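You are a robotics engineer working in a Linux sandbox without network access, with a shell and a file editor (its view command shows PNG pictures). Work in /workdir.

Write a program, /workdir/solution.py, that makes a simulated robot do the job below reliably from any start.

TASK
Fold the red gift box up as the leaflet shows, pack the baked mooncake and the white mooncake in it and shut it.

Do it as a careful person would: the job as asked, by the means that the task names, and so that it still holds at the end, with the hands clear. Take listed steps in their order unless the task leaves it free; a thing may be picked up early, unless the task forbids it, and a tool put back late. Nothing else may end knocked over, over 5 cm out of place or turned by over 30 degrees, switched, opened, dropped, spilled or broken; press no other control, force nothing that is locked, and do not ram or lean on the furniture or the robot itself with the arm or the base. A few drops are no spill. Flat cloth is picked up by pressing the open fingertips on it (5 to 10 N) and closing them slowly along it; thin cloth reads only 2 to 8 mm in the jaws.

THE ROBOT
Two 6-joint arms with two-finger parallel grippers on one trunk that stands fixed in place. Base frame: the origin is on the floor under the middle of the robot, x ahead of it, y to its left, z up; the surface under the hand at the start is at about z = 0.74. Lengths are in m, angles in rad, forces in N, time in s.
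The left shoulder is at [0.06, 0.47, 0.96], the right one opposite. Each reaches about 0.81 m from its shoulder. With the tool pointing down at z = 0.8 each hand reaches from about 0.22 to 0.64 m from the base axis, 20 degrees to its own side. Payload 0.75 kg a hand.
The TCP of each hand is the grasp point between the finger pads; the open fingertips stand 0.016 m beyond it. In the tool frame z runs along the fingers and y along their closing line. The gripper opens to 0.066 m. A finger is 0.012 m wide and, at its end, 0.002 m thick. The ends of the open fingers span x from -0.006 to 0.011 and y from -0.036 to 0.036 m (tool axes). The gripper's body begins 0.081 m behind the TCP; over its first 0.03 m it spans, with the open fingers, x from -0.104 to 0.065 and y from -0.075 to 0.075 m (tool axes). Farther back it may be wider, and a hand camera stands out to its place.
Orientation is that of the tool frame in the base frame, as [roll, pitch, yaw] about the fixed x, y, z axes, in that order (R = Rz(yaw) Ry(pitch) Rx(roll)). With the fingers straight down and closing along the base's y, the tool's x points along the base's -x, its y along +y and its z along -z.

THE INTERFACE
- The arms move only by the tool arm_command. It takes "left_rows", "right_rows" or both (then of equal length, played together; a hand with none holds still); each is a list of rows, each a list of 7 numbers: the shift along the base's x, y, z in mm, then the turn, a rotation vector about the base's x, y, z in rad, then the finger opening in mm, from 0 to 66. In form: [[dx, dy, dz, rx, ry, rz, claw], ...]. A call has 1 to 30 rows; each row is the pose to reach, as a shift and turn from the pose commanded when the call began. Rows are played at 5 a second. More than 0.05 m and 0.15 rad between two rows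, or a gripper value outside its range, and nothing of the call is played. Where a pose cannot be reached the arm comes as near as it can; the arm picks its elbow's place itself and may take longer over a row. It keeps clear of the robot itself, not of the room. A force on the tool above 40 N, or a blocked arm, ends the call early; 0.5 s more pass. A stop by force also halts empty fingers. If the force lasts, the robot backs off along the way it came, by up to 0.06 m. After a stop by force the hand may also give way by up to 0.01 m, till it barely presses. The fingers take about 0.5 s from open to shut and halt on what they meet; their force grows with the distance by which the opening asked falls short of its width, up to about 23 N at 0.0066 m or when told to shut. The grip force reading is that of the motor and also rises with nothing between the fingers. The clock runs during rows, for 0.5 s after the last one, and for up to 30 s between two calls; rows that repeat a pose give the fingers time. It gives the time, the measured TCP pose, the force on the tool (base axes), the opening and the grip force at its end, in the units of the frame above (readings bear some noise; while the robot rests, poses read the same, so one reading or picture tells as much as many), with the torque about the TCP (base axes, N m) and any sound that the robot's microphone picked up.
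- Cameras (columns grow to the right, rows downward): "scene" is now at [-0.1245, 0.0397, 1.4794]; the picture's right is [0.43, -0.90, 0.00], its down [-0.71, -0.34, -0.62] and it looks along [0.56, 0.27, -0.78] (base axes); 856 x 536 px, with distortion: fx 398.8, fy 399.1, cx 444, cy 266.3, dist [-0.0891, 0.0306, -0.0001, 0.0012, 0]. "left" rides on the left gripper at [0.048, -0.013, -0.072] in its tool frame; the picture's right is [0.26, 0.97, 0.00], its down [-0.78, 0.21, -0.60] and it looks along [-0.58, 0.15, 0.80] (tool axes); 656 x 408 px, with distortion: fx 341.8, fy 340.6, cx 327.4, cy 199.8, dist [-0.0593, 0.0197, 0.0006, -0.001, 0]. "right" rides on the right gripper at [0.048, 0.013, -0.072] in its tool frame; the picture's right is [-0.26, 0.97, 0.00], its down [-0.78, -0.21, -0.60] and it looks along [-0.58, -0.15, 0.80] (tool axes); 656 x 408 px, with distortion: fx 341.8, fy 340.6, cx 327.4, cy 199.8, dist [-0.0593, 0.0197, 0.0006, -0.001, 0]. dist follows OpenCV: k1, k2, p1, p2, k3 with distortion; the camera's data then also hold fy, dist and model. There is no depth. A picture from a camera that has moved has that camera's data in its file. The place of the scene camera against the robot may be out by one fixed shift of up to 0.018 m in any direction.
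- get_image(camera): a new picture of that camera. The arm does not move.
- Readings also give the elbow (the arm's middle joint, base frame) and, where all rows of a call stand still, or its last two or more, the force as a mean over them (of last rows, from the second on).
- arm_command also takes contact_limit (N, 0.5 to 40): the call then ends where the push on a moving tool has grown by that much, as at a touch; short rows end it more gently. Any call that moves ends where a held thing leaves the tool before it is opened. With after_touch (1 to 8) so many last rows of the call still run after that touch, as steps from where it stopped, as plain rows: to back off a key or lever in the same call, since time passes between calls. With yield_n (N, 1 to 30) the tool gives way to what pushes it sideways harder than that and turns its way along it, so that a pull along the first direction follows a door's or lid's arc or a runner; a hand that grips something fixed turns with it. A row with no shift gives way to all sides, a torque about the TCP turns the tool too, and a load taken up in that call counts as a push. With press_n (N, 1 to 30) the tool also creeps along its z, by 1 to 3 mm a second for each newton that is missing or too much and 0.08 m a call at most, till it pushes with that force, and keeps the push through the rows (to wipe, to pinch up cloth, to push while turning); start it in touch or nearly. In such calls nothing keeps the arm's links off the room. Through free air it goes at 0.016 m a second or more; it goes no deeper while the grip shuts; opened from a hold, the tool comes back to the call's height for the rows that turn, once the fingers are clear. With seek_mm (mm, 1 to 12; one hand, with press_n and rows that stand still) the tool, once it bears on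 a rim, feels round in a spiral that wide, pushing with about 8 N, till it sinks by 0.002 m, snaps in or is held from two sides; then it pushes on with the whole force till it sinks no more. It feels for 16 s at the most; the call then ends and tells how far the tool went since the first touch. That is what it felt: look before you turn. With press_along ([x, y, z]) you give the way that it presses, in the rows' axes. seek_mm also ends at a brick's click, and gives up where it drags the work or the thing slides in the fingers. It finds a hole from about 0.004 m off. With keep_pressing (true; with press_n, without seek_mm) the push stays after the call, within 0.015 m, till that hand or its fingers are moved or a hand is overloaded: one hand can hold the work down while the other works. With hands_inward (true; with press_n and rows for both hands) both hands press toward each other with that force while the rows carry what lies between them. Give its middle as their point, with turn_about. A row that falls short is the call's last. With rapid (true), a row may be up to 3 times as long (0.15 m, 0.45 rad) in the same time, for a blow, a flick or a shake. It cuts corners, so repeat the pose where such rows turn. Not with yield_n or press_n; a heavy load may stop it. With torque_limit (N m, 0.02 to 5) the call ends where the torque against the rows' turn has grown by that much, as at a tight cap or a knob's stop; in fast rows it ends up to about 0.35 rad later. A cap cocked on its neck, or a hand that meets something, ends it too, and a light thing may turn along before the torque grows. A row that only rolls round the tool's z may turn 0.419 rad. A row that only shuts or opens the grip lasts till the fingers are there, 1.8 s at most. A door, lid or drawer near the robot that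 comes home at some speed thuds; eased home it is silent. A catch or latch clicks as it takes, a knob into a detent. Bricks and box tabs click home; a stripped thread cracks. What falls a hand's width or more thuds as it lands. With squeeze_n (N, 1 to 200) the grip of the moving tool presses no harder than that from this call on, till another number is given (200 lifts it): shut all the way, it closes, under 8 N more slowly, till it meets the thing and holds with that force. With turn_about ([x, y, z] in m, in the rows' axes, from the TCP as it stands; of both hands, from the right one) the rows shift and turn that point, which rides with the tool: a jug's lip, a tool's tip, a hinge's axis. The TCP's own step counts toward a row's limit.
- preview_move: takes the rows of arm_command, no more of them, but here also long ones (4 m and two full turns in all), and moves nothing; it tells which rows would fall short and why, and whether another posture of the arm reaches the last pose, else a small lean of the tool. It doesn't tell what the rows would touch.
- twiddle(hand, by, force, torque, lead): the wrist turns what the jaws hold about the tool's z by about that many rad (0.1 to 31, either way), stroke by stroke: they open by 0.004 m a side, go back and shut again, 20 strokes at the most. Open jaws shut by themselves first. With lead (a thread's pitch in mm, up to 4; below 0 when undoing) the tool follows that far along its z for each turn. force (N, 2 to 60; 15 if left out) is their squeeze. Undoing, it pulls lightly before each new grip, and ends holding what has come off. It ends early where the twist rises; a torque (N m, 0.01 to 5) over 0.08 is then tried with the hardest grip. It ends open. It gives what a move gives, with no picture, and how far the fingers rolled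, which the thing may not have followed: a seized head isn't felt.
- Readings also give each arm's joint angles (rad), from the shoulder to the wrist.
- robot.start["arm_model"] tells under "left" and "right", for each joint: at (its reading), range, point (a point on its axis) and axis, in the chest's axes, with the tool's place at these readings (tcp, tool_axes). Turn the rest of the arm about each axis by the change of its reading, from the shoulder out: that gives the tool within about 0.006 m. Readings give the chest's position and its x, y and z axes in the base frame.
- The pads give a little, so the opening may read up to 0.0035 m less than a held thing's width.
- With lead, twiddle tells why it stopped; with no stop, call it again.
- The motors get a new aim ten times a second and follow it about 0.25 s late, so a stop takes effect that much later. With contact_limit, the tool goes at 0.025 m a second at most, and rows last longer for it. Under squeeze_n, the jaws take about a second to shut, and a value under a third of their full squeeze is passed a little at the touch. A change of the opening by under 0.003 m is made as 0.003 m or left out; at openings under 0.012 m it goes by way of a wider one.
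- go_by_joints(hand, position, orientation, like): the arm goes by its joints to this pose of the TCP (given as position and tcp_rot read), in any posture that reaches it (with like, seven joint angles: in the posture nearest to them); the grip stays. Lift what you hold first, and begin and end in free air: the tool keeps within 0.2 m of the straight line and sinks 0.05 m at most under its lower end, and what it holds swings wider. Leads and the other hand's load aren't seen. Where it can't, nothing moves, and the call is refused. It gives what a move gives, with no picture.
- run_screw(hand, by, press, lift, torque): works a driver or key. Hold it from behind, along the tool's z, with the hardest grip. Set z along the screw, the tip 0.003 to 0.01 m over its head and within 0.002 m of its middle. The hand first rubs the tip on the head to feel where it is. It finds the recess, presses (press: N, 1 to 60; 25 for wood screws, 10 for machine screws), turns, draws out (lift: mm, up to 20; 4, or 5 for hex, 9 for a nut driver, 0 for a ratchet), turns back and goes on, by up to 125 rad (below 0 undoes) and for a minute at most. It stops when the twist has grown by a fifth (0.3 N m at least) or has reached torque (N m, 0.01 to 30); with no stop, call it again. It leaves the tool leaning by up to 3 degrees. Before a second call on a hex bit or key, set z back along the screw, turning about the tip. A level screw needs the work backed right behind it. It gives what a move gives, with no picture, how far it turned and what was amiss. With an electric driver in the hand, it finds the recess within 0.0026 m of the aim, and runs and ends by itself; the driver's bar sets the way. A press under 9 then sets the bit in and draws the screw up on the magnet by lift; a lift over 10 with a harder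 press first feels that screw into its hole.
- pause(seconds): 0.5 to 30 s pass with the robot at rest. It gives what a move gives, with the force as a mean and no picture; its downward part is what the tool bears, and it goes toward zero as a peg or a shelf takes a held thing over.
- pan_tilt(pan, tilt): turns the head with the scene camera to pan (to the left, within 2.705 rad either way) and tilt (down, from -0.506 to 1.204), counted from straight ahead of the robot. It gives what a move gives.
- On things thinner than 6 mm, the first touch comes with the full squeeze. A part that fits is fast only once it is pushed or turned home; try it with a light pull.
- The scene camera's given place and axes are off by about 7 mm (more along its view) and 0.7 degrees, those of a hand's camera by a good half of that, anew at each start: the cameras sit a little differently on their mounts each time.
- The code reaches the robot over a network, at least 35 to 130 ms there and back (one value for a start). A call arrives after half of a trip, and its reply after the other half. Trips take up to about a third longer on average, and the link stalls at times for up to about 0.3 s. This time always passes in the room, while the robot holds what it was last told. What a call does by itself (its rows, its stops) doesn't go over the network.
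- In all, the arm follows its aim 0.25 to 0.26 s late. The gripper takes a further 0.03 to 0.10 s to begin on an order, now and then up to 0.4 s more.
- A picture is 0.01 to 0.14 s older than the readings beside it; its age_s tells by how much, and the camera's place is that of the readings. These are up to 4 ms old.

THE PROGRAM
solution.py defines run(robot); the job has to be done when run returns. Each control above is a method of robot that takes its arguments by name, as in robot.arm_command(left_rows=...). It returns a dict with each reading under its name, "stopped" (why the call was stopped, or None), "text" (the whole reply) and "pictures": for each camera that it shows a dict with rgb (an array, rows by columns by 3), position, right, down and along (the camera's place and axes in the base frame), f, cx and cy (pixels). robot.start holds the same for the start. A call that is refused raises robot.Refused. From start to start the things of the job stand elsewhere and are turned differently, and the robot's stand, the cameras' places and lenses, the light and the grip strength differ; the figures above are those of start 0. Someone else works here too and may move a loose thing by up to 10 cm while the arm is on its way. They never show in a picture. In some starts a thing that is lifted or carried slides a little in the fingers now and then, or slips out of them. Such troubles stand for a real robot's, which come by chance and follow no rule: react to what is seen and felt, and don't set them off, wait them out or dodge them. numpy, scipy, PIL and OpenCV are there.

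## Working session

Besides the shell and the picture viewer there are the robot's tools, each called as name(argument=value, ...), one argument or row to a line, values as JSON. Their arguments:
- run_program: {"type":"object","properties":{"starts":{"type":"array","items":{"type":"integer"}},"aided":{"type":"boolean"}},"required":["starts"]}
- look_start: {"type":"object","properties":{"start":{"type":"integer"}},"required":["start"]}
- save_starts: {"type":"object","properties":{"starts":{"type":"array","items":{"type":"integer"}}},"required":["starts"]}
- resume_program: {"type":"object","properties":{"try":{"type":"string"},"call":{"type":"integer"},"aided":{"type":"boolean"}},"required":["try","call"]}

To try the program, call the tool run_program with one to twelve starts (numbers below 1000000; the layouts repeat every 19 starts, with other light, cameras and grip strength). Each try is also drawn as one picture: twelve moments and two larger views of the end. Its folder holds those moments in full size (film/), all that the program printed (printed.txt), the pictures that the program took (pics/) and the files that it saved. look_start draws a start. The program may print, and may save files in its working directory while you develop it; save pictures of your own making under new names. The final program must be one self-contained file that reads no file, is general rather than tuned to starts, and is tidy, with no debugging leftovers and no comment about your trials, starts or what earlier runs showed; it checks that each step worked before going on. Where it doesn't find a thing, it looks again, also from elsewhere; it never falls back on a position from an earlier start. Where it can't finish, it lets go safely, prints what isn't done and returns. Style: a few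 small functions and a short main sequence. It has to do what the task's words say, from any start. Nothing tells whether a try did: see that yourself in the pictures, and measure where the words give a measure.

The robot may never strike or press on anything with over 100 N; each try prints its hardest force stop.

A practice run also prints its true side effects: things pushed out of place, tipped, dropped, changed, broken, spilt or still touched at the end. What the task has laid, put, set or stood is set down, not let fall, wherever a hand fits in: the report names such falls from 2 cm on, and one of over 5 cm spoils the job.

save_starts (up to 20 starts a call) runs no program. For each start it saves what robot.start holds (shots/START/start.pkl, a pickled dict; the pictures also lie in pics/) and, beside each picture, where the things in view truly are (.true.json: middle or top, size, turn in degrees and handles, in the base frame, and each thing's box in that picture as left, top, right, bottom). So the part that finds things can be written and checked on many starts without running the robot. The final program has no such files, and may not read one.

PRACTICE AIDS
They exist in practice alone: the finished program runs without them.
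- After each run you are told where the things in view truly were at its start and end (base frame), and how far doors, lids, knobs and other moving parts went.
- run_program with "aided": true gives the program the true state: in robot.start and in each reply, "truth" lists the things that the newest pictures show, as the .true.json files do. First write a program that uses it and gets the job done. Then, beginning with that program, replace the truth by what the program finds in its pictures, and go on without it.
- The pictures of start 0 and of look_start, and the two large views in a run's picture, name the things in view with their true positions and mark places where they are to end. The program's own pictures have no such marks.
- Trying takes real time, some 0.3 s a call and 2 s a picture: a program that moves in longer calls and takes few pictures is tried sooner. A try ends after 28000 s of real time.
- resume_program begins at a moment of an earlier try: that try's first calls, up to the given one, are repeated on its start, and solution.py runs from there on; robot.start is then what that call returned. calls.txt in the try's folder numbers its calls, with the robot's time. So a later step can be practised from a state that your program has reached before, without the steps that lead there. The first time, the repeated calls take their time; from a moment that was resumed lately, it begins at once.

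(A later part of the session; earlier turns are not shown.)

View /tmp/m.png

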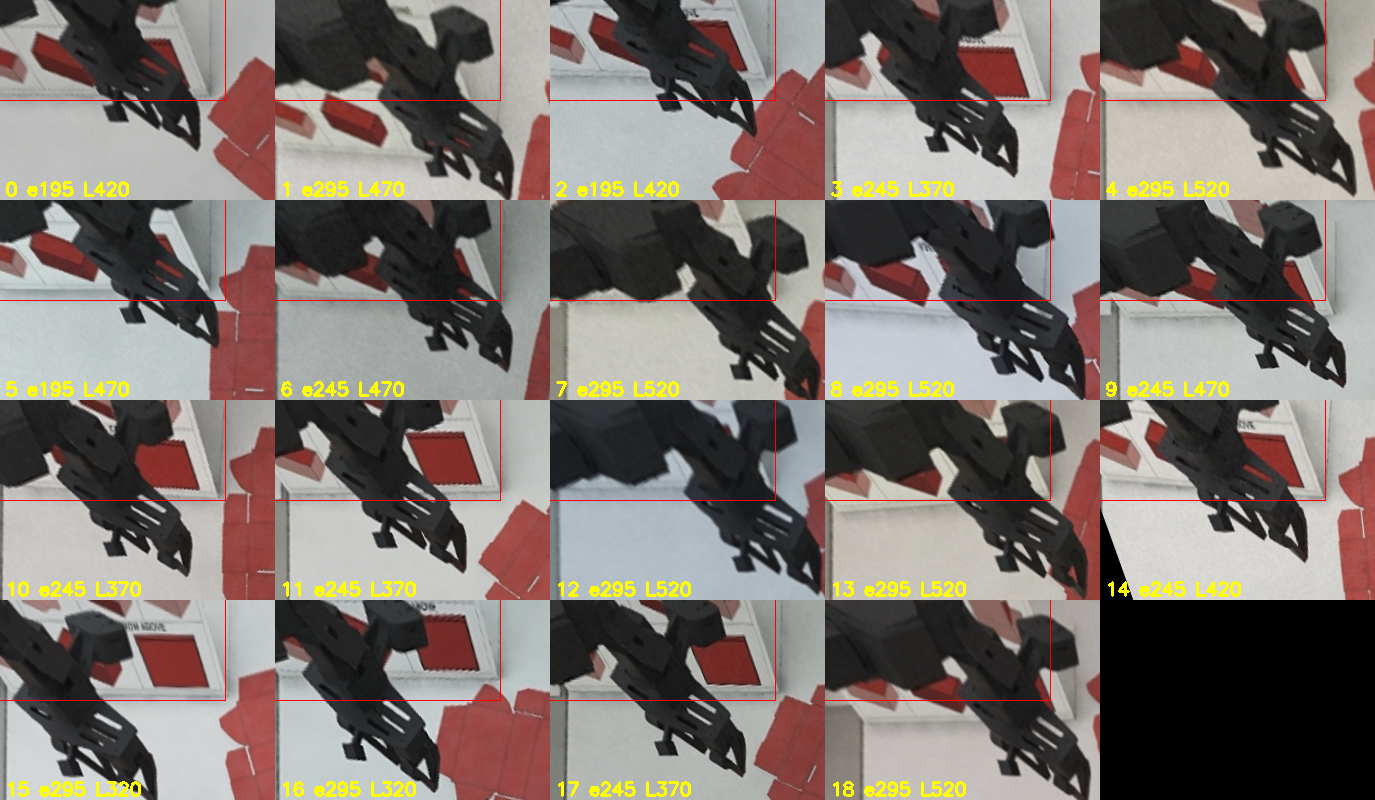

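```bash
cd /workdir/dev; wc -l *.py; cat mk.sh final.sh; cat geom.py box.py
```

```text
   260 arm.py
   113 box.py
   137 cakes.py
    73 dbg.py
     9 ed.py
    58 fake.py
    76 find.py
    31 fitlag.py
    28 geo.py
    48 geom.py
    18 kin.py
    22 land.py
     8 looks.py
    88 main.py
    14 mont.py
     8 pics.py
    19 plot.py
    19 relook.py
    15 show.py
   765 steps.py
    16 util.py
   197 vis.py
   266 world.py
    15 x2.py
  2303 total
#!/bin/bash
# mk.sh ['python line'] : the dev build, with that line appended
cd /workdir/dev; (cat geom.py box.py vis.py find.py arm.py world.py steps.py cakes.py main.py show.py dbg.py; echo "$1") > ../solution.py
#!/bin/bash
# the final build: no debugging lines
cd /workdir/dev; cat head.txt geom.py box.py vis.py find.py arm.py world.py steps.py cakes.py main.py | grep -v '#D$' > ../solution.py
import re
from contextlib import contextmanager, suppress
from itertools import product
from types import SimpleNamespace

import cv2
import numpy as np
import scipy.linalg
from scipy.spatial import cKDTree
from scipy.spatial.transform import Rotation

X, Y, Z = np.eye(3)
TABLE = 740.0                      # all lengths are in mm


def unit(v):
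    v = np.asarray(v, float)
    return v / np.linalg.norm(v)


def rot(axis, degrees):
    return cv2.Rodrigues(unit(axis) * np.radians(degrees))[0]


def rotvec(R):
    return Rotation.from_matrix(R).as_rotvec()


def frame(R=np.eye(3), p=(0, 0, 0)):
    T = np.eye(4)
    T[:3, :3], T[:3, 3] = R, p
    return T


def about(point, R):
    return frame(R, point - R @ point)


def nudge(point, step):
    """A shift step[:3] with a turn step[3:] about the point."""
    return frame(p=step[:3]) @ about(point, cv2.Rodrigues(np.array(step[3:], float))[0])


def apply(T, points):
    return np.asarray(points, float) @ T[:3, :3].T + T[:3, 3]


inv = np.linalg.inv

# ---------------------------------------------------------------- the box
# Box frame: origin on the table under the middle of the bottom, y toward the lid.
CARD = 2.9


def mirrored(half):
    return half + [(-x, y) for x, y in reversed(half)]


def make_panels():
    """name: (parent, point on the hinge, direction away from the hinge, outline), lying flat."""
    panels = {
        'bottom': (None, (0, 0), (0, 1), mirrored([(81.5, -51.6), (81.5, 51.6)])),
        'front': ('bottom', (0, -51.6), (0, -1), mirrored([(82.7, -102.8), (82.7, -56), (81, -51.6)])),
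        'top': ('front', (0, -102.8), (0, -1), mirrored([(78.5, -109.6), (78.5, -102.8)])),
        'inner': ('top', (0, -109.6), (0, -1), mirrored(
            [(27.5, -157.8), (30, -160.8), (60, -160.8), (62.5, -157.8), (76.2, -157.8), (78.5, -109.6)])),
        'back': ('bottom', (0, 51.6), (0, 1), mirrored([(80.9, 51.6), (80.9, 102.6)])),
        'lid': ('back', (0, 102.6), (0, 1), mirrored([(76.9, 102.6), (76.9, 195.6)])),
        'flap': ('lid', (0, 195.6), (0, 1), mirrored([(71.5, 195.6), (60, 237.7)])),
    }
    for s, mark in ((1, '+'), (-1, '-')):
        for name, parent, hinge, away, outline in (
                ('side', 'bottom', (81.5, 0), (1, 0), [(81.5, -48.2), (132, -48.2), (132, 48.2), (81.5, 48.2)]),
                ('fear', 'side' + mark, (106, -48.2), (0, -1),
                 [(84.3, -48.2), (84.3, -107.3), (120, -107.3), (130.2, -87), (130.2, -48.2)]),
                ('bear', 'side' + mark, (106, 48.2), (0, 1),
                 [(130.2, 48.2), (130.2, 87), (119.5, 106.4), (84, 106.4), (84, 48.2)]),
                ('wing', 'lid', (76.9, 164.5), (1, 0),
                 [(76.9, 108.5), (84, 109.5), (92, 115), (101, 124), (108, 135), (119, 157), (119, 172), (76.9, 189.5)])):
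            panels[name + mark] = (parent, (s * hinge[0], hinge[1]), (s * away[0], away[1]),
                                   [(s * x, y) for x, y in outline][::s])
    return panels


PANELS = make_panels()
SLOTS = [[(s * x, y) for x, y in ((26, -47.2), (26, -42.3), (63, -42.3), (63, -47.2))][::s] for s in (1, -1)]


def fold(angles):
    """The frame of each panel in the box frame, at these hinge angles."""
    frames = {}
    for name, (parent, hinge, away, _) in PANELS.items():
        turn = rot(np.cross((*away, 0), Z), angles.get(name, 0))
        frames[name] = frames.get(parent, np.eye(4)) @ about(np.array((*hinge, CARD / 2)), turn)
    return frames


def family(names):
    """These panels and all that hang on them."""
    names = list(names)
    for name, (parent, *_) in PANELS.items():
        names += [name] * (parent in names)
    return names


def make_outline():
    """Points along all edges: panel, place, outward normal, and the crease on which each lies."""
    rows = []
    for name, (_, _, _, outline) in PANELS.items():
        for loop in [outline] + (SLOTS if name == 'bottom' else []):
            for a, b in zip(np.array(loop), np.roll(loop, -1, 0)):
                count = int(np.linalg.norm(b - a) / 3)
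                normal = np.cross((*unit(b - a), 0), Z) if count else None
                for point in np.linspace(a, b, count + 2)[1:-1]:
                    crease = [n for n, (parent, hinge, away, _) in PANELS.items() if parent and name in (n, parent)
                              and abs(np.dot(point - hinge, away)) < 0.1]
                    rows.append((name, (*point, CARD / 2), normal, crease[0] if crease else ''))
    return [np.array(column) for column in zip(*rows)]


def make_chart():
    """Which panel covers each square millimetre of the flat blank."""
    chart = np.full((500, 500), -1, np.int32)
    for i, (_, _, _, outline) in enumerate(PANELS.values()):
        cv2.fillPoly(chart, [np.int32(np.round(outline)) + 250], i)
    return chart


OUTLINE, CHART = make_outline(), make_chart()


def hidden(points, eye, frames):
    """Which of these points (box frame) lie behind a panel."""
    behind = np.zeros(len(points), bool)
    for i, T in enumerate(frames.values()):
        p, e = apply(inv(T), points) - Z * CARD / 2, apply(inv(T), eye) - Z * CARD / 2
        share = p[:, 2] / (p[:, 2] - e[2] + 1e-9)
        hit = np.clip(p + share[:, None] * (e - p) + 250.5, 0, 499).astype(int)
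        behind |= (share > 0) & (share < 1) & (abs(p[:, 2]) > 0.2) & (CHART[hit[:, 1], hit[:, 0]] == i)
    return behind


def visible_edges(eye, angles):
    """The edge points seen from the eye: their panels, places and normals in the panels' own frames."""
    names, points, normals, creases = OUTLINE
    frames, points = fold(angles), points.copy()
    keep = np.array([not c or angles.get(c, 0) > 40 for c in creases]) & (names != 'top')
    keep &= (names != creases) | ~np.isin(names, ('wing+', 'wing-', 'flap'))
    for name, T in frames.items():
        sight = apply(inv(T), eye) - points[names == name]
        points[names == name, 2] += CARD / 2 * np.sign(sight[:, 2])
        keep[names == name] &= abs(sight[:, 2]) > 0.12 * np.linalg.norm(sight, axis=1)
    keep &= ~hidden(carry(frames, names, points), eye, frames)
    return names[keep], points[keep], normals[keep]


def carry(frames, names, points):
    placed = np.empty_like(points)
    for name, T in frames.items():
        placed[names == name] = apply(T, points[names == name])
    return placed
```

```bash
cd /workdir/dev; cat world.py
```

```text
# ---------------------------------------------------------------- what is known
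CAKES, CAKE_RADIUS, CAKE_HEIGHT = ('baked', 'white'), 27.5, 31.0
BOARDS, ALLEY = 300, (430, 770)            # two leaflets stand this far back on the table, and leave this span of it free
PLATFORM = (182, 872)                      # the robot's own platform lies nearer and lower than this


class World:
    """The arms and the box, with one joint estimate of the arms' errors and the box's place."""
    ARM_SPREAD = np.r_[np.radians([0.8, 0.8, 0.8, 2.5, 3, 4]), 7, 7, 7, np.radians([0.4, 0.4, 0.4])]
    JITTER = np.r_[[0.45] * 3, [0.002] * 3]

    def __init__(self, robot):
        self.robot = robot
        self.arms = self.left, self.right = Arm(robot, 'left'), Arm(robot, 'right')
        self.left.other, self.right.other = self.right, self.left
        self.state = np.zeros(27)
        self.left.error, self.right.error, self.place = self.state[:12], self.state[12:24], self.state[24:]
        self.forget()
        self.angles = {name: 0.0 for name in PANELS}
        self.doubt = {}                    # of the hinges that have been bent, in degrees
        self.locked = False                # whether the front wall is
        self.handled = []                  # the hinges that a hand has been at since they were last measured
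        self.cakes, self.packed = {}, {}   # the cakes on the table; those in the box, in its frame
        self.edge = 190.0                  # how far ahead the table begins; till it is measured, little room is assumed
        self.alley = 190, 310              # from where to where the gap between the leaflets reaches
        self.astray = False                # whether the last picture showed the box out of its place
        self.mishaps = 0                   # in the step at hand; after them, other ways are tried
        self.dice = np.random.default_rng(0)

    def forget(self):
        """Begin the estimate afresh."""
        self.state[:] = 0
        self.spread = np.diag(np.r_[self.ARM_SPREAD, self.ARM_SPREAD, 0, 0, 0] ** 2)
        self.scene_shift = np.zeros(3)     # the error of the scene camera's place

    def clicks(self):
        return self.left.clicks + self.right.clicks

    def box(self, place=None):
        x, y, yaw = self.place if place is None else place
        return frame(spin(Z, yaw), (x, y, TABLE))

    @contextmanager
    def supposing(self, place):
        here, self.place[:] = self.place.copy(), place
        try:
            yield
        finally:
            self.place[:] = here

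    def panel(self, name, changed=()):
        return self.box() @ fold({**self.angles, **dict(changed)})[name]

    def hinge(self, name, changed=()):
        """A frame on this hinge: x leads away from it in the parent's plane, z is the parent's inward normal."""
        parent, point, away, _ = PANELS[name]
        return self.panel(parent, changed) @ frame(np.array([(*away, 0), np.cross(Z, (*away, 0)), Z]).T, (*point, CARD / 2))

    def loosen(self, shift, turn):
        """The box may have moved by about so many mm and degrees."""
        self.spread[24:, 24:] += np.diag([shift, shift, np.radians(turn)]) ** 2

    def expect(self, name, angle, doubt):
        self.angles[name] = angle
        self.doubt = {n: d for n, d in {**self.doubt, name: doubt}.items() if d}

    def look(self, arm, *unsure):
        """Update the estimate from this hand's picture, seeking the unsure hinges anew; the first one must show."""
        view, part = arm.view(), slice(0, 12) if arm is self.left else slice(12, 24)
        for cake in self.packed.values() if self.angles['lid'] < 70 else ():
            view.mask(apply(self.box(), cake + CAKE * (1.15, 1.15, 1)))

        def seen(state):
            return arm.mount @ inv(arm.pose(state[part])) @ self.box(state[24:])

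        box, G = seen(self.state), np.zeros((6, 27))
        for i in range(27):
            change = seen(self.state + 1e-4 * np.eye(27)[i]) @ inv(box)
            G[:, i] = np.r_[apply(change, PIVOT) - PIVOT, rotvec(change[:3, :3])] / 1e-4
        spread = G @ self.spread @ G.T + np.diag(self.JITTER ** 2)
        fit = find_edges(view, box, spread, self.angles, self.doubt, unsure)
        self.misfit = misfit(view, *((fit.box, fit.angles) if fit else (box, self.angles)))  #D
        self.astray = misfit(view, box, self.angles) > 0.04
        DEBUG(self, arm, view, box, fit, spread, unsure)  #D
        if not (fit and fit.count > 40 and fit.share - 4 * misfit(view, fit.box, fit.angles) > 0.5 and arm.mount_seen):
            return False
        vague = [n for n in unsure if sum(fit.support[m] for m in family([n])) < 12 or fit.doubt[n] > 2.5]
        if unsure and unsure[0] in vague:
            return False
        if np.linalg.norm(fit.step[:3]) > 10 and fit.step @ inv(spread) @ fit.step > 40:
            print('   surprise',fit.step[:3])  #D
            self.loosen(25, 5)
            spread = G @ self.spread @ G.T + np.diag(self.JITTER ** 2)
        gain = self.spread @ G.T @ inv(spread)
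        self.state += gain @ fit.step
        self.spread -= gain @ (spread - fit.spread) @ gain.T
        self.angles.update({name: angle for name, angle in fit.angles.items() if name not in vague})
        self.doubt.update({name: max(doubt, 1.5) for name, doubt in fit.doubt.items() if name not in vague})
        self.handled = self.handled * (not unsure)
        return True

    def check(self, arm):
        """A last look before a hand comes down on the box."""
        if not self.look(arm) and self.astray:
            raise Trouble('the box is not where it was')

    def viewpoints(self, arm, names):
        """Poses of this hand from which these panels show their angles well, the best first."""
        target = np.mean([apply(self.panel(n), (*np.mean(PANELS[n][3], 0), 0)) for n in names], 0)
        other, near = hull(arm.other.aim, arm.other.gap, 10), 160 + min(6 * np.sqrt(self.spread[24, 24]), 130)
        obstacles, views = np.vstack([self.obstacles(), other]), []
        for distance in near + np.array([0, 50, 120, 200, 290]):
            turns = [lean(bearing(SHOULDER[arm.side] - target), tilt, heading) for tilt in (5, 30) for heading in range(0, 360, 30)]
            aside = apply(inv(arm.mount), np.array([0, -0.15, 1]) * distance)
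            if len(views) < 14:
                views += self.rank([Move(arm, [(frame(R, target - R @ aside), 66)], distance / 500) for R in turns], obstacles)
        for view in views:
            T = view.path[0][0]
            box = arm.mount @ inv(T) @ self.box()
            hands = apply(arm.mount @ inv(T), np.vstack([hull(T, 66), other]))
            panels, points, pixels, normals = box_edges(arm.lens, box, self.angles, masked=False)
            clear = cKDTree(arm.lens.pixels(hands[hands[:, 2] > 15])).query(pixels)[0] > 20
            worth = [min(clear[~np.isin(panels, family(set(names) - {'bottom'}))].sum(), 150) / 3]
            for name in set(names) - {'bottom'}:
                turned = apply(box, carry(fold({**self.angles, name: self.angles[name] + 1}), panels, points))
                worth.append(np.minimum(abs(((arm.lens.pixels(turned) - pixels) * normals).sum(1)), 1.5)[clear].sum())
            view.penalty += view.cost / 2 + sum(apart(arm.aim, T)) / 600 + sum(20 / (value + 1) for value in worth)
        return [view.path[0][0] for view in sorted(views, key=lambda view: view.penalty)]

    def tour(self, arm, names, count, step=35):
        """Take the hand to so many viewpoints, one after the other, that differ by this many degrees."""
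        visited = []
        for T in self.viewpoints(arm, names or ['bottom']):
            if len(visited) < count and all(apart(T, A)[1] > step for A in visited):
                visited.append(T)
                self.travel(arm, T, 66)
                yield T

    def inspect(self, arm, *names):
        """Find the box's place and measure these hinges, from several places if need be."""
        if not names and self.look(arm):
            return
        for _ in self.tour(arm, names, 4):
            if self.look(arm, *[name for name in names if name != 'bottom']):
                return
            self.loosen(6, 3)
        raise Trouble(f"cannot make out the box's {' and '.join(names) or 'place'}")

    def calibrate(self, arm):
        """Look at the box from many sides, which shows the errors of this arm."""
        self.park(arm.other)
        self.inspect(arm, 'bottom')
        seen = [self.look(arm) for _ in self.tour(arm, (), 5, 45)]
        print('calib',arm.side,seen,np.degrees(arm.error[:6]),arm.error[6:9],self.place[:2],'%.1f'%np.degrees(self.place[2]),tstr(arm.reply))  #D
        if not all(seen[-1:]) or sum(seen) < len(seen) / 2:
            raise Trouble(f'the {arm.side} hand does not see the box')

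    def scenes(self):
        """Pictures of the scene camera with both hands out of the way; the head turns for each further one."""
        for arm in self.arms:
            self.park(arm)
        for pan in (None, -0.1, 0.8, 0.4):
            if pan is not None:
                self.robot.pan_tilt(pan=pan, tilt=0.9)
            view = View(self.robot.get_image(camera='scene')['pictures']['scene'])
            view.pose[:3, 3] += self.scene_shift
            yield view

    def survey(self, measure):
        """Find the box and the loose cakes anew with the scene camera; then measure the box with the nearer hand."""
        found, cakes = (0,), {name: None for name in CAKES if name not in self.packed}
        flat = max(self.angles.values()) < 25
        turns = np.arange(-180, 180, 4) if flat else np.arange(-60, 61, 4)
        for view in self.scenes():
            found = max(found, search_box(view, self.angles, wrapped(self.place[2] + np.radians(turns))))
            cakes = {name: search_cake(view, name == 'baked', Arm.MIDDLE * (1, 0, 1), 450) if cake is None else cake
                     for name, cake in cakes.items()}
            if found[0] > 0.7 and all(cake is not None for cake in cakes.values()):
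                break
        self.cakes = {name: cake for name, cake in cakes.items() if cake is not None}
        print('survey',np.array(found),cakes)  #D
        if found[0] < 0.35:
            raise Trouble('cannot find the box')
        self.place[:] = found[1:]
        self.loosen(18, 4)
        rough = self.box()[:3, 3]
        measure(self.left if self.place[1] > 0 else self.right)
        shift = self.box()[:3, 3] - rough
        if np.linalg.norm(shift) < 70 and flat:
            self.scene_shift += shift
            self.cakes = {name: cake + shift for name, cake in self.cakes.items()}

    def card(self, changed=()):
        """Points all over the card, in the box's frame, and the panel of each."""
        names = np.array(list(PANELS))[CHART[SURFACE[:, 1] + 250, SURFACE[:, 0] + 250]]
        return names, carry(fold({**self.angles, **dict(changed)}), names, SURFACE + Z * CARD / 2)

    def obstacles(self, spare=(), changed=()):
        """Points on the cakes and on the raised panels, except the spared ones."""
        names, card = self.card(changed)
        return np.vstack([apply(self.box(), card[(card[:, 2] > 8) & ~np.isin(names, spare)]), np.zeros((1, 3))]
                         + [cake + CAKE for cake in self.cakes.values()]
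                         + [apply(self.box(), cake + CAKE) for cake in self.packed.values()])

    def cost(self, arm, poses, obstacles):
        """How awkward these (pose, opening) pairs are for the arm; from 1 on they cannot be used."""
        costs = [strain(arm.side, pose[0]) for pose in poses]
        if max(costs) >= 1:
            return max(costs) + 10
        for T, gap, *_ in poses:
            x, y, z = (points := hull(T, gap)).T
            room = min(obstacles.query(points, distance_upper_bound=20)[0].min(), z[:len(BODY)].min() - TABLE,
                       np.maximum(x - PLATFORM[0], z - PLATFORM[1]).min() + 4, self.beyond(points).min())
            costs.append(max(16 - room, 0) / 12)
        return max(costs) + 0.1 * np.mean(costs) - 0.1

    def beyond(self, points):
        """How far these points keep from what stands around the free part of the table."""
        x, y, z = np.moveaxis(points - (self.edge + BOARDS, 0, TABLE), -1, 0)
        right, left = self.alley
        foot, struts = (-x, y - right, z - 4), (0.34 * z - x, y - right + 75, z - 205)
        board, leaflet = (0.87 * (193 - 0.55 * z - x), y - right, z - 270), (0.87 * (0.55 * z - x), left - y, z - 270)
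        return np.min([np.max(faces, 0) for faces in (foot, struts, board, leaflet, (250 - x, z - 200))], 0)

    def rank(self, options, obstacles):
        """The usable ones of these moves, the least awkward first."""
        tree = cKDTree(obstacles)
        moves = [SimpleNamespace(**{**vars(move), 'cost': self.cost(move.arm, sample(move.path), tree)}) for move in options]
        for move in moves:
            move.penalty += 0.12 * max(self.mishaps - 1, 0) * self.dice.random()
        return sorted((move for move in moves if move.cost < 1), key=lambda move: move.cost + move.penalty)

    def travel(self, arm, T, gap=None, spare=()):
        """Take the hand there by a way that keeps clear of everything."""
        gap, other = arm.gap if gap is None else gap, arm.other
        obstacles = cKDTree(np.vstack([self.obstacles(spare), hull(other.aim, other.gap, 6)]))

        def lifted(A, height):
            return frame(p=Z * max(TABLE + height - A[2, 3], 0)) @ A

        def awkward(way):
            poses = [(between(arm.side, A, B, share), max(gap, arm.gap)) for A, B in zip([arm.aim] + way, way)
                     for share in np.linspace(0, 1, 3 + int(apart(A, B)[0] / 20 + apart(A, B)[1] / 10))[1:-1]]
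            return self.cost(arm, poses, obstacles)

        ways = [[T]] + [[lifted(arm.aim, height), *via, lifted(T, height), T]
                        for via in ([], [REST[arm.side]]) for height in (90, 130, 180, 250)]
        enough = max(0.6, self.cost(arm, [(arm.aim, arm.gap), (T, gap)], obstacles) + 0.05)
        way = next((way for way in ways if awkward(way) < enough), None) or min(ways, key=awkward)
        arm.follow([(A, gap) for A in way], 40)
        arm.arrive()

    def park(self, arm):
        if apart(arm.aim, REST[arm.side])[0] > 20:
            self.travel(arm, REST[arm.side])


def sample(path):
    return path[::len(path) // 9 + 1] + path[-1:] * (len(path) > 8)


SURFACE = np.array([(x, y, 0) for x in range(-132, 133, 6) for y in range(-160, 240, 6) if CHART[y + 250, x + 250] >= 0])
CAKE = np.array([(r * np.cos(a), r * np.sin(a), z) for a in np.arange(0, 6.28, 0.3)
                 for r, z in ((CAKE_RADIUS, 8), (CAKE_RADIUS, 19), (CAKE_RADIUS, CAKE_HEIGHT), (13, CAKE_HEIGHT))])
REST = {'left': frame(lean(0, 0, 60), (290, 370, 930)), 'right': frame(lean(0, 0, 120), (290, -270, 930))}
```

```bash
cd /workdir/dev; sed -n 1,400p steps.py
```

```text
# ---------------------------------------------------------------- folding
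WORK_X, ONE_HAND_Y, TWO_HANDS_Y, LID_Y = 405, 160, 50, -70      # where the box lies for each kind of work
# How far the free edge is from the crease, where along it a finger may go, where the other hand may hold the card,
# where the box lies meanwhile, the angle to bend it to, and the angle that must stay.
FLAPS = {
    'side': (50.5, (0, -18, 18, -36, 36), [(0, -20), (0, -36), (0, 20), (0, 36)], TWO_HANDS_Y, 162, 87),
    'top': (55, (0, -15, 15)),
    'front': (106.2, (0, -15, 15), [(0, 15), (0, 0), (0, 28)], TWO_HANDS_Y, 88, 30),
    'wing': (42.1, (0,), [(-10, 150), (-30, 150), (-10, 125), (-10, 175), (-40, 125)], LID_Y, 156, 89),
    'flap': (42.1, (0, -40, 40), [(45, 160), (-45, 160), (35, 150), (-35, 150)], LID_Y, 95, 42),
}
OTHER_PLACES = [(0, 0), (0, 0), (15, -25), (-10, 25), (25, 0), (0, -35)]        # added after so many mishaps
EAR_STAGES = [(-35, 1), (5, 1), (40, 1), (70, 1), (100, 1), (35, 0), (100, 0), (165, 0)]      # angle, other finger inside?
AJAR = 145                         # the lid's angle to the table while its flap is bent in
# A spot on the blank's edge, the point of its long axis about which a push there turns it, and what must lie flat.
SHOVES = [((66, 215), -57, ('back', 186.1)), ((77, -138), 121, ('front', 106.2))]


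def bearing(vector):
    return np.degrees(np.arctan2(vector[1], vector[0]))


def raised(T, height):
    return frame(p=Z * height) @ T


def Move(arm, path, penalty=0.0, **details):
    return SimpleNamespace(arm=arm, path=path, penalty=penalty, **details)


def holds(world, spots, tilts=(15, 30, 40, 47)):
    """Ways of pressing the card down at one of these spots."""
    moves = []
    for arm, (rank, spot) in product(world.arms, enumerate(spots)):
        point = apply(world.box(), (*spot, CARD)[:3])
        home = bearing(SHOULDER[arm.side] - point)
        for azimuth, tilt in product(home + np.array([-50, -25, 0, 25, 50]), tilts):
            moves.append(Move(arm, [(fingertip(lean(azimuth, tilt, azimuth + 90), point), 0)], 0.05 * rank, point=point))
    return moves


def pair(world, moves, spare, holders, bends, what):
    """The best of these moves together with a way for the other hand to hold the box, clear of the card as it bends."""
    obstacles, pairs = np.vstack([world.obstacles(changed=bend) for bend in [()] + bends]), []
    usable = {arm: world.rank([holder for holder in holders if holder.arm is not arm], obstacles) for arm in world.arms}
    for move in world.rank([move for move in moves if usable[move.arm]], world.obstacles(spare))[:30]:
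        if pairs and move.cost + move.penalty > pairs[0][0]:
            break
        swept = np.vstack([hull(T, gap, 8) for T, gap, *_ in move.path[::len(move.path) // 9 + 1]])
        for holder in world.rank(usable[move.arm], np.vstack([obstacles, swept]))[:1]:
            lever = abs(np.cross(holder.point - move.point, move.line)[2]) if hasattr(move, 'line') else 0
            pairs.append((move.cost + move.penalty + 0.7 * holder.cost ** 2 + holder.penalty + lever / 100, move, holder))
            pairs.sort(key=lambda pair: pair[0])
    if not pairs:
        raise Trouble(f'no room to {what}')
    return pairs[0][1:]


def hold(world, move, force=15):
    T, gap = move.path[0]
    world.travel(move.arm, raised(T, 25), gap)
    world.check(move.arm)
    move.arm.follow([(T,), (T, gap, -Z * force)], 7)
    world.loosen(2, 1)


def skim(world, move, force, pace):
    """Press the fingertips down, draw them along the move's path at the height where they touched, and lift them."""
    arm = move.arm
    world.park(arm.other)
    hold(world, move, force)
    touch = (arm.pose() - arm.aim)[2, 3]
    arm.follow([(raised(T, touch), 0, -force * Z) for T, _ in move.path[1:]], pace)
    lag = (arm.aim - arm.pose())[:3, 3] * (1, 1, 0)
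    SKIM[:]=arm.side[0],'touch %.1f'%touch,'lag',lag[:2],'dz %.1f'%(arm.pose()-arm.aim)[2,3],'F',np.array(arm.reply[arm.side+'_wrist_force']).round(),'reach %.0f'%np.hypot(*(arm.aim[:3,3]-SHOULDER[arm.side])[:2])  #D
    arm.follow([(frame(p=lag) @ arm.aim, None, -force * Z), (frame(p=lag / 2) @ arm.aim,)], 7)
    arm.rise(75)


def placed(places, points):
    """Points of the box's frame as they lie with the box at each of these places (x, y, yaw)."""
    x, y, z = np.transpose(points)
    flat = (x + 1j * y) * np.exp(1j * places[:, 2:]) + places[:, :1] + 1j * places[:, 1:2]
    return np.stack([flat.real, flat.imag, TABLE + z + 0 * flat.real], -1)


def crowding(world, places):
    """How far the box would stray from the free part of the table at each of these places."""
    points = placed(places, carry(fold(world.angles), OUTLINE[0][::5], OUTLINE[1][::5]))
    room = np.min([world.beyond(points) - 24, points[..., 0] - 120]
                  + [np.linalg.norm((points - cake)[..., :2], axis=2) - CAKE_RADIUS - 15 for cake in world.cakes.values()], (0, 2))
    return np.maximum(-room, 0)


def berths(world, wish):
    """Places to which the box might be dragged, and how crowded the way to each is."""
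    shifts = np.array([(0, 0, 0), *product(range(-180, 181, 9), range(-280, 281, 14), [0])], float)
    shifts[1:, :2] += (wish - world.place[:2] + (4.5, 7)) % (9, 14) - (4.5, 7)
    return world.place + shifts, sum(crowding(world, world.place + share * shifts) for share in (0.33, 0.66))


def haul(world, goal):
    """Take the box by its locked front wall and slide it, square to the robot, to this place; False if no hand can."""
    goal = np.r_[goal[:2], goal[2] - wrapped(goal[2])]
    grips = [fingertip(rot(Y, slant) @ lean(0, 0, heading), (0, -48.2, 38)) for slant in range(-30, 31, 15) for heading in (90, -90)]
    moves = [Move(arm, [(world.box(place) @ T, 30) for place in np.linspace(world.place, goal, 4)], abs(T[0, 2]) / 4)
             for arm, T in product(world.arms, grips) if world.locked]
    for move in world.rank(moves, world.obstacles(list(PANELS)))[:1]:
        arm, start = move.arm, move.path[0][0]
        world.park(arm.other)
        world.travel(arm, raised(start, 60), 30)
        world.check(arm)
        arm.go(raised(start, 24), pace=15)
        arm.settle()
        arm.follow([(start,)] + [(start, 0)] * 4, 15, squeeze_n=12)
        g=arm.opening  #D
        if not 5 < arm.opening < 14:
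            raise Trouble('the front wall is not in the fingers')
        arm.follow([(T,) for T, _ in move.path[1:]], 8)
        arm.settle(2)
        arm.follow([(arm.aim, 30)] * 3 + [(raised(arm.aim, 80), 66)], 15, squeeze_n=200)
        world.loosen(4, 3)
        world.place[:] = goal
        world.inspect(arm)
        print('   haul',arm.side[0],'cost %.2f grip %.1f'%(move.cost,g),'to',goal[:2].round(),'miss',(world.place-goal)[:2].round(),'yaw %.0f'%np.degrees(world.place[2]),tstr(arm.reply))  #D
        return True
    return False


def drag(world, goal):
    """Slide the box to this place under pressed fingertips, unless it can be taken by its wall."""
    if haul(world, goal):
        return
    spots = [(0, 30), (0, 0), (0, -30)] + [(0, 149)] * int(world.angles['back'] < 4)
    shift = np.r_[goal[:2] - world.place[:2], 0]
    moves = [move for move in world.rank(holds(world, spots, (0, 15, 30, 42)), world.obstacles())
             if move.point[0] + min(shift[0], 0) > world.edge + 25]
    for move in moves:
        move.path = [(frame(p=share * shift) @ move.path[0][0], 0) for share in np.linspace(0, 1, 4)]
        move.penalty = 2 * move.penalty + move.cost / 2
    move = best(world, moves, world.obstacles(list(PANELS)), 'slide the box')
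    skim(world, move, 13, 12)
    world.loosen(2 + np.linalg.norm(shift) / 12, 3)
    world.place[:] = goal
    world.inspect(move.arm)
    print('   drag',shift[:2].round(),'to',goal[:2].round(),'miss',(world.place-goal)[:2].round(),'yaw %.0f %.0f'%tuple(np.degrees([goal[2],world.place[2]])),*SKIM)  #D


def swung(places, pivot, turn):
    """These places of the box after it has turned by so many degrees about a point of its long axis."""
    after = places + (0, 0, np.radians(turn))
    after[:, :2] += (placed(places, [(0, pivot, 0)]) - placed(after, [(0, pivot, 0)]))[:, 0, :2]
    return after


def shoves(world, place, spot, pivot, turn):
    """The usable ways for shut fingertips to slide on the table and push this spot of the blank's edge round."""
    stages, moves = [(0, 20)] + [(turn * share, 5) for share in np.linspace(0, 1, 6)], []
    points = [placed(swung(place[None], pivot, angle), [spot + room * np.sign(spot[0]) * X])[0, 0] for angle, room in stages]
    for arm, swing, more, roll in product(world.arms, (0, -45, 45), (0, 12, -12, -24), (90, 30, 150)):
        homes = [SHOULDER[arm.side] - point for point in points]
        turns = [lean(bearing(home) + swing, np.interp(np.hypot(*home[:2]), (480, 690), (3, 30)) + more, bearing(home) + roll)
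                 for home in homes]
        poses = [fingertip(R, point) for R, point in zip(turns, points)]
        wedge = max(wedging(arm.side, A, B) for A, B in zip(poses, poses[1:]))
        if wedge < 0.75:
            moves.append(Move(arm, [(T, 0) for T in poses], abs(swing) / 300 + 2 * max(wedge - 0.5, 0)))
    with world.supposing(place):
        return world.rank(moves, world.obstacles([name for name in family(['lid']) if world.angles[name] < 25]))


def shove(world, move, spot, pivot, turn):
    NOTE('shove', move)  #D
    skim(world, move, 4, 8)
    goal=swung(world.place[None], pivot, turn)[0]  #D
    world.place[:] = swung(world.place[None], pivot, turn)[0]
    world.loosen(4 + abs(turn) / 5, 2 + abs(turn) / 10)
    world.inspect(move.arm)
    print('   shove',spot[:2],'%.0f'%turn,'to',goal[:2].round(),'miss',(world.place-goal)[:2].round(),'yaw %.0f %.0f'%tuple(np.degrees([goal[2],world.place[2]])),*SKIM)  #D


def turn_box(world, wish, askew):
    """One step toward turning the box square: a shove at one end, or a drag that makes room for one; False if neither can be."""
    places, crowd = berths(world, wish)
    distance, options = np.linalg.norm((places - world.place)[:, :2], axis=1), []
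    for ((x, y), pivot, panel), most in product(SHOVES, (50, 35, 20)):
        if abs(slope(world, *panel)) > 12:
            continue
        turn = -np.clip(askew, -most, most)
        spot = np.array([x * np.sign(turn * y), y, 0])
        cost = crowd + np.interp(distance, (0, 1, 12, 14, 350), (0, 1000, 1000, 55, 155)) - 3 * abs(turn)
        cost += 60 * max(world.mishaps - 1, 0) * world.dice.random()
        for share in (0, 0.4, 0.8, 1.1):
            after = swung(places, pivot, share * turn)
            finger = placed(after, [spot + np.sign(spot[0]) * X * (5 if share else 20)])[:, 0]
            reach = np.min([np.linalg.norm((finger - shoulder)[:, :2], axis=1) for shoulder in SHOULDER.values()], 0)
            stray = np.max([max(world.edge + 18, 222) - finger[:, 0], 80 - world.beyond(finger), reach - 670,
                            (350 - reach) / 2, world.edge + 70 - after[:, 0], 0 * reach], 0)
            cost = cost + crowding(world, after) ** 2 / 10 + 10 * stray
        cost += 0.15 * np.linalg.norm(after[:, :2] - wish, axis=1)
        options += [(cost[i], i, spot, pivot, turn) for i in cost.argsort()[:8]]
    for cost, i, *how in sorted(options, key=lambda option: option[0]):
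        for move in shoves(world, places[i], *how):
            print('  turn plan %.0f'%cost,places[i][:2]-world.place[:2],how)  #D
            drag(world, places[i]) if distance[i] else shove(world, move, *how)
            return True
    return False


def slide(world, y):
    """Bring the box, square to the robot, to this distance to the left, and as far ahead as is free."""
    row = np.linspace((max(WORK_X, world.edge + 100), y, 0), (world.edge + 100, y, 0), 30)
    wish = row[(crowding(world, row) - row[:, 0] / 5).argmin(), :2] + OTHER_PLACES[world.mishaps]
    drags = 0
    for _ in range(30):
        askew = np.degrees(wrapped(world.place[2]))
        places, crowd = berths(world, wish)
        cost = (np.linalg.norm((places[:, :2] - wish) * (1.3, 1), axis=1) + crowd + crowding(world, places) ** 2 / 5
                + 6 * np.maximum(max(world.edge + 95, wish[0] - 20) - places[:, 0], 0))
        if abs(askew) > 3 + 2 * drags and haul(world, places[cost.argmin()]):
            drags += 1
        elif not (abs(askew) > 8 + drags and turn_box(world, wish, askew)):
            if cost[0] < cost.min() + 18 + 5 * drags:
                return
            drag(world, places[cost.argmin()])
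            drags += 1
    raise Trouble('the box does not slide')


def station(world, y, plan):
    """Slide the box to this distance to the left, and on from there till the hands have room; gives their moves."""
    def awkward(place):
        with world.supposing(place), suppress(Trouble):
            return max(move.cost for move in plan())
        return 2

    slide(world, y)
    for bearable in (0.9, 0.96, 1):
        with suppress(Trouble):
            moves = plan()
            if max(move.cost for move in moves) < bearable:
                NOTE('', *moves)  #D
                return moves
        places = world.place + sorted(product((0, -16, 16, -32, 32), (0, -28, 28, -56, 56), [0]), key=np.linalg.norm)
        costs = []
        for place in places[1:][(crowding(world, places) < 18)[1:] & (places[1:, 0] > world.edge + 80)]:
            costs.append((awkward(place), *place))
            if costs[-1][0] < 0.78:
                break
        if costs and min(costs)[0] < awkward(world.place) - 0.05:
            drag(world, np.array(min(costs)[1:]))
    return plan()


def best(world, moves, obstacles, what):
    moves = world.rank(moves, obstacles)
    if not moves:
        raise Trouble(f'no room to {what}')
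    return moves[0]


def on_flap(hinge, length, how, angle, gap=66, bite=0.0):
    """The pose with the finger at the lower edge of a flap at this angle, its tip reaching so far past that edge."""
    R, finger, along = how
    out, up = rot(-Y, angle) @ X, rot(-Y, angle) @ Z
    face = unit(hinge[:3, :3].T @ R @ (0, finger * 0.09, -1) * (1, 0, 1))
    point = length * out - CARD / 2 * up + along * Y - bite * (face if face[0] < out[0] else out)
    return fingertip(R, apply(hinge, point), finger, gap)


def arc(hinge, length, how, start, end):
    """The way of a finger that pushes a flap over by its face."""
    path = []
    for angle in np.linspace(start, end, int((end - start) / 7) + 2):
        bite = max(np.clip(length * np.sin(np.radians(start)) - 1, 0, 12), np.interp(angle, (45, 75), (0, 12)))
        push = rot(-Y, angle) @ (-np.interp(angle, (30, 70), (5, 0)), 0, min(0.3 * (angle - start), 0.08 * angle))
        gap = np.interp(angle, (15, 55, 140), (66, 30, 24))
        path.append((on_flap(hinge, length, how, angle, gap, bite), gap, hinge[:3, :3] @ push))
    return path


def sweeps(world, name, length, alongs, end):
    hinge, moves = world.hinge(name), []
    out, side = hinge[:3, 0], hinge[:3, 1]
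    for arm, along, tilt, slant, finger in product(world.arms, alongs, (10, 18), range(-40, 41, 10), (1, -1)):
        how = rot(side, tilt) @ rot(out, slant) @ lean(0, 0, bearing(finger * out)), finger, along
        if strain(arm.side, fingertip(how[0], hinge[:3, 3])) < 1.2:
            moves.append(Move(arm, arc(hinge, length, how, slope(world, name, length), end), abs(slant) / 150, how=how,
                              point=apply(hinge, along * Y), line=out))
    return moves


def slope(world, name, length):
    """The angle at which a flap's far edge stands, seen from its hinge; there may be more creases between."""
    _, hinge, away, _ = PANELS[name]
    x, y = np.add(hinge, np.multiply(away, length - 2))
    last = list(PANELS)[CHART[int(y) + 250, int(x) + 250]]
    out, _, up = apply(inv(world.hinge(name)) @ world.panel(last), (x, y, CARD / 2))
    return np.degrees(np.arctan2(up, out))


def pinch(hinge, length, how, angle, slack):
    """The pose and opening with one fingertip on the card behind a crease and the other at the flap's edge."""
    slant, finger, along = how
    out, side = hinge[:3, 0], hinge[:3, 1]
    pin = np.array([length - 63, along, CARD / 2])
    span = rot(-Y, angle) @ (length + slack, along, 0.5 - CARD / 2) - pin
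    gap = min(np.linalg.norm(span), 66)
    R = rot(side, -np.degrees(np.arctan2(span[2], span[0]))) @ rot(out, slant) @ lean(0, 0, bearing(finger * out))
    return fingertip(R, apply(hinge, pin), -finger, gap), gap


def prise(world, name, length, alongs):
    """Pin the card with one finger, nip the edge of a flat flap with the other and tip it up, so that it stays ajar."""
    def plan():
        moves = [Move(arm, [pinch(world.hinge(name), length, how, angle, 3) for angle in (0, 38)], abs(how[0]) / 100, how=how)
                 for arm, how in product(world.arms, product(range(-36, 37, 12), (1, -1), alongs))]
        return [best(world, moves, world.obstacles(family([name])), 'lift the ' + name)]

    def at(angle, slack):
        return pinch(world.hinge(name), length, move.how, angle, slack)[0]

    move, = station(world, ONE_HAND_Y, plan)
    arm, press = move.arm, -30 * Z
    world.park(arm.other)
    world.travel(arm, raised(at(0, 3), 40), 66)
    world.inspect(arm)
    arm.go(raised(at(0, 3), 4), pace=15)
    arm.settle()
    world.handled = [name]
    arm.follow([(at(0, 3),), (at(0, 3), 66, press)], 8)
    arm.follow([(at(0, -1), 42, press)] * 2, 13, squeeze_n=8 if name in ('top', 'flap') else 6.5)
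    g0=arm.opening  #D
    rep(world,arm,'     0',move.how[1])  #D
    arm.follow([(at(angle, -1), 42, press) for angle in (3, 7, 12, 20, 29, 38, 38)], 8)
    rep(world,arm,'     38',move.how[1])  #D
    print('   prise',name,'%.1f %.1f'%(g0,arm.opening),tstr(arm.reply))  #D
    arm.follow([(at(38, 6), 66, press / 6), (at(38, 6), 66), (raised(at(34, 6), 10),), (raised(at(20, 6), 45),)], 15)
    world.expect(name, 14, 5)
    world.loosen(6, 2)
    world.inspect(arm, name)
    print('   prised',astr(world.angles),'|',tstr(arm.reply))  #D


def sweep(world, name, length, alongs, spots, y, end):
    """Push a lifted flap over to this angle, hold it there a while and let it come back; the other hand holds the box."""
    move, holder = station(world, y, lambda: pair(world, sweeps(world, name, length, alongs, end), family([name]),
                                                  holds(world, spots), [{name: end * i / 5} for i in (2, 3, 4, 5)], 'fold the ' + name))
    arm, out, rest = move.arm, world.hinge(name)[:3, 0], 0.58 * end
    ears = family([name])[1:] * name.startswith('side')
    world.park(arm)
    hold(world, holder, 18)
    world.travel(arm, frame(p=15 * out + 45 * Z) @ move.path[0][0], 66)
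    world.check(arm)
    print('   before',astr(world.angles),'|',tstr(arm.reply))  #D
    path = arc(world.hinge(name), length, move.how, slope(world, name, length), end)
    arm.follow([(frame(p=12 * out + 20 * Z) @ path[0][0], 66), (frame(p=5 * out + 3 * Z) @ path[0][0],)], 20)
    arm.settle()
    world.handled = [name, *ears]
    arm.follow(path, 6, squeeze_n=200)
    rep(world, arm, ' end', move.how[1])  #D
    arm.insist(world.hinge(name)[:3, :3] @ rot(-Y, end) @ Z, np.interp(end, (90, 150), (6, 30)))
    rep(world, arm, ' end', move.how[1]); print(arm.push)  #D
    world.robot.pause(seconds=3)
    back = arc(world.hinge(name), length, move.how, rest - 8, end)[::-1]
    arm.follow([(frame(p=out * 12 * i / len(back)) @ T, gap) for i, (T, gap, _) in enumerate(back)], 15)
    arm.rise(50, 66)
    holder.arm.rise(40)
    for ear in ears:
        world.expect(ear, -30, 8)
    world.expect(name, rest, 8)
    world.loosen(2, 1)
    world.inspect(arm, name, *ears)
    print(name,'seen',astr(world.angles),'|',tstr(arm.reply))  #D


def lift_edge(world, name):
    length, alongs = FLAPS[name.strip('+-')][:2]
    for _ in range(5):
        if np.radians(slope(world, name, length)) * length > 5:
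            return
        prise(world, name, length, alongs[:3])
    raise Trouble(f'the edge of the {name} does not lift')


def crease(world, name):
    """Bend a flap so far over that it stays up."""
    length, alongs, spots, y, end, enough = FLAPS[name.strip('+-')]
    for _ in range(4):
        if world.angles[name] > enough:
            return
        lift_edge(world, 'top' if name == 'front' and world.angles[name] < 4 else name)
        sweep(world, name, length, alongs, [(-x if '-' in name else x, y) for x, y in spots], y, end)
    if world.angles[name] < enough - 6:
        raise Trouble(f'the {name} does not stay up')


def straddle(hinge, axis, finger, angle, inside, clear):
    """The pose and opening with one finger behind an ear at this angle and the other inside or outside its side."""
```

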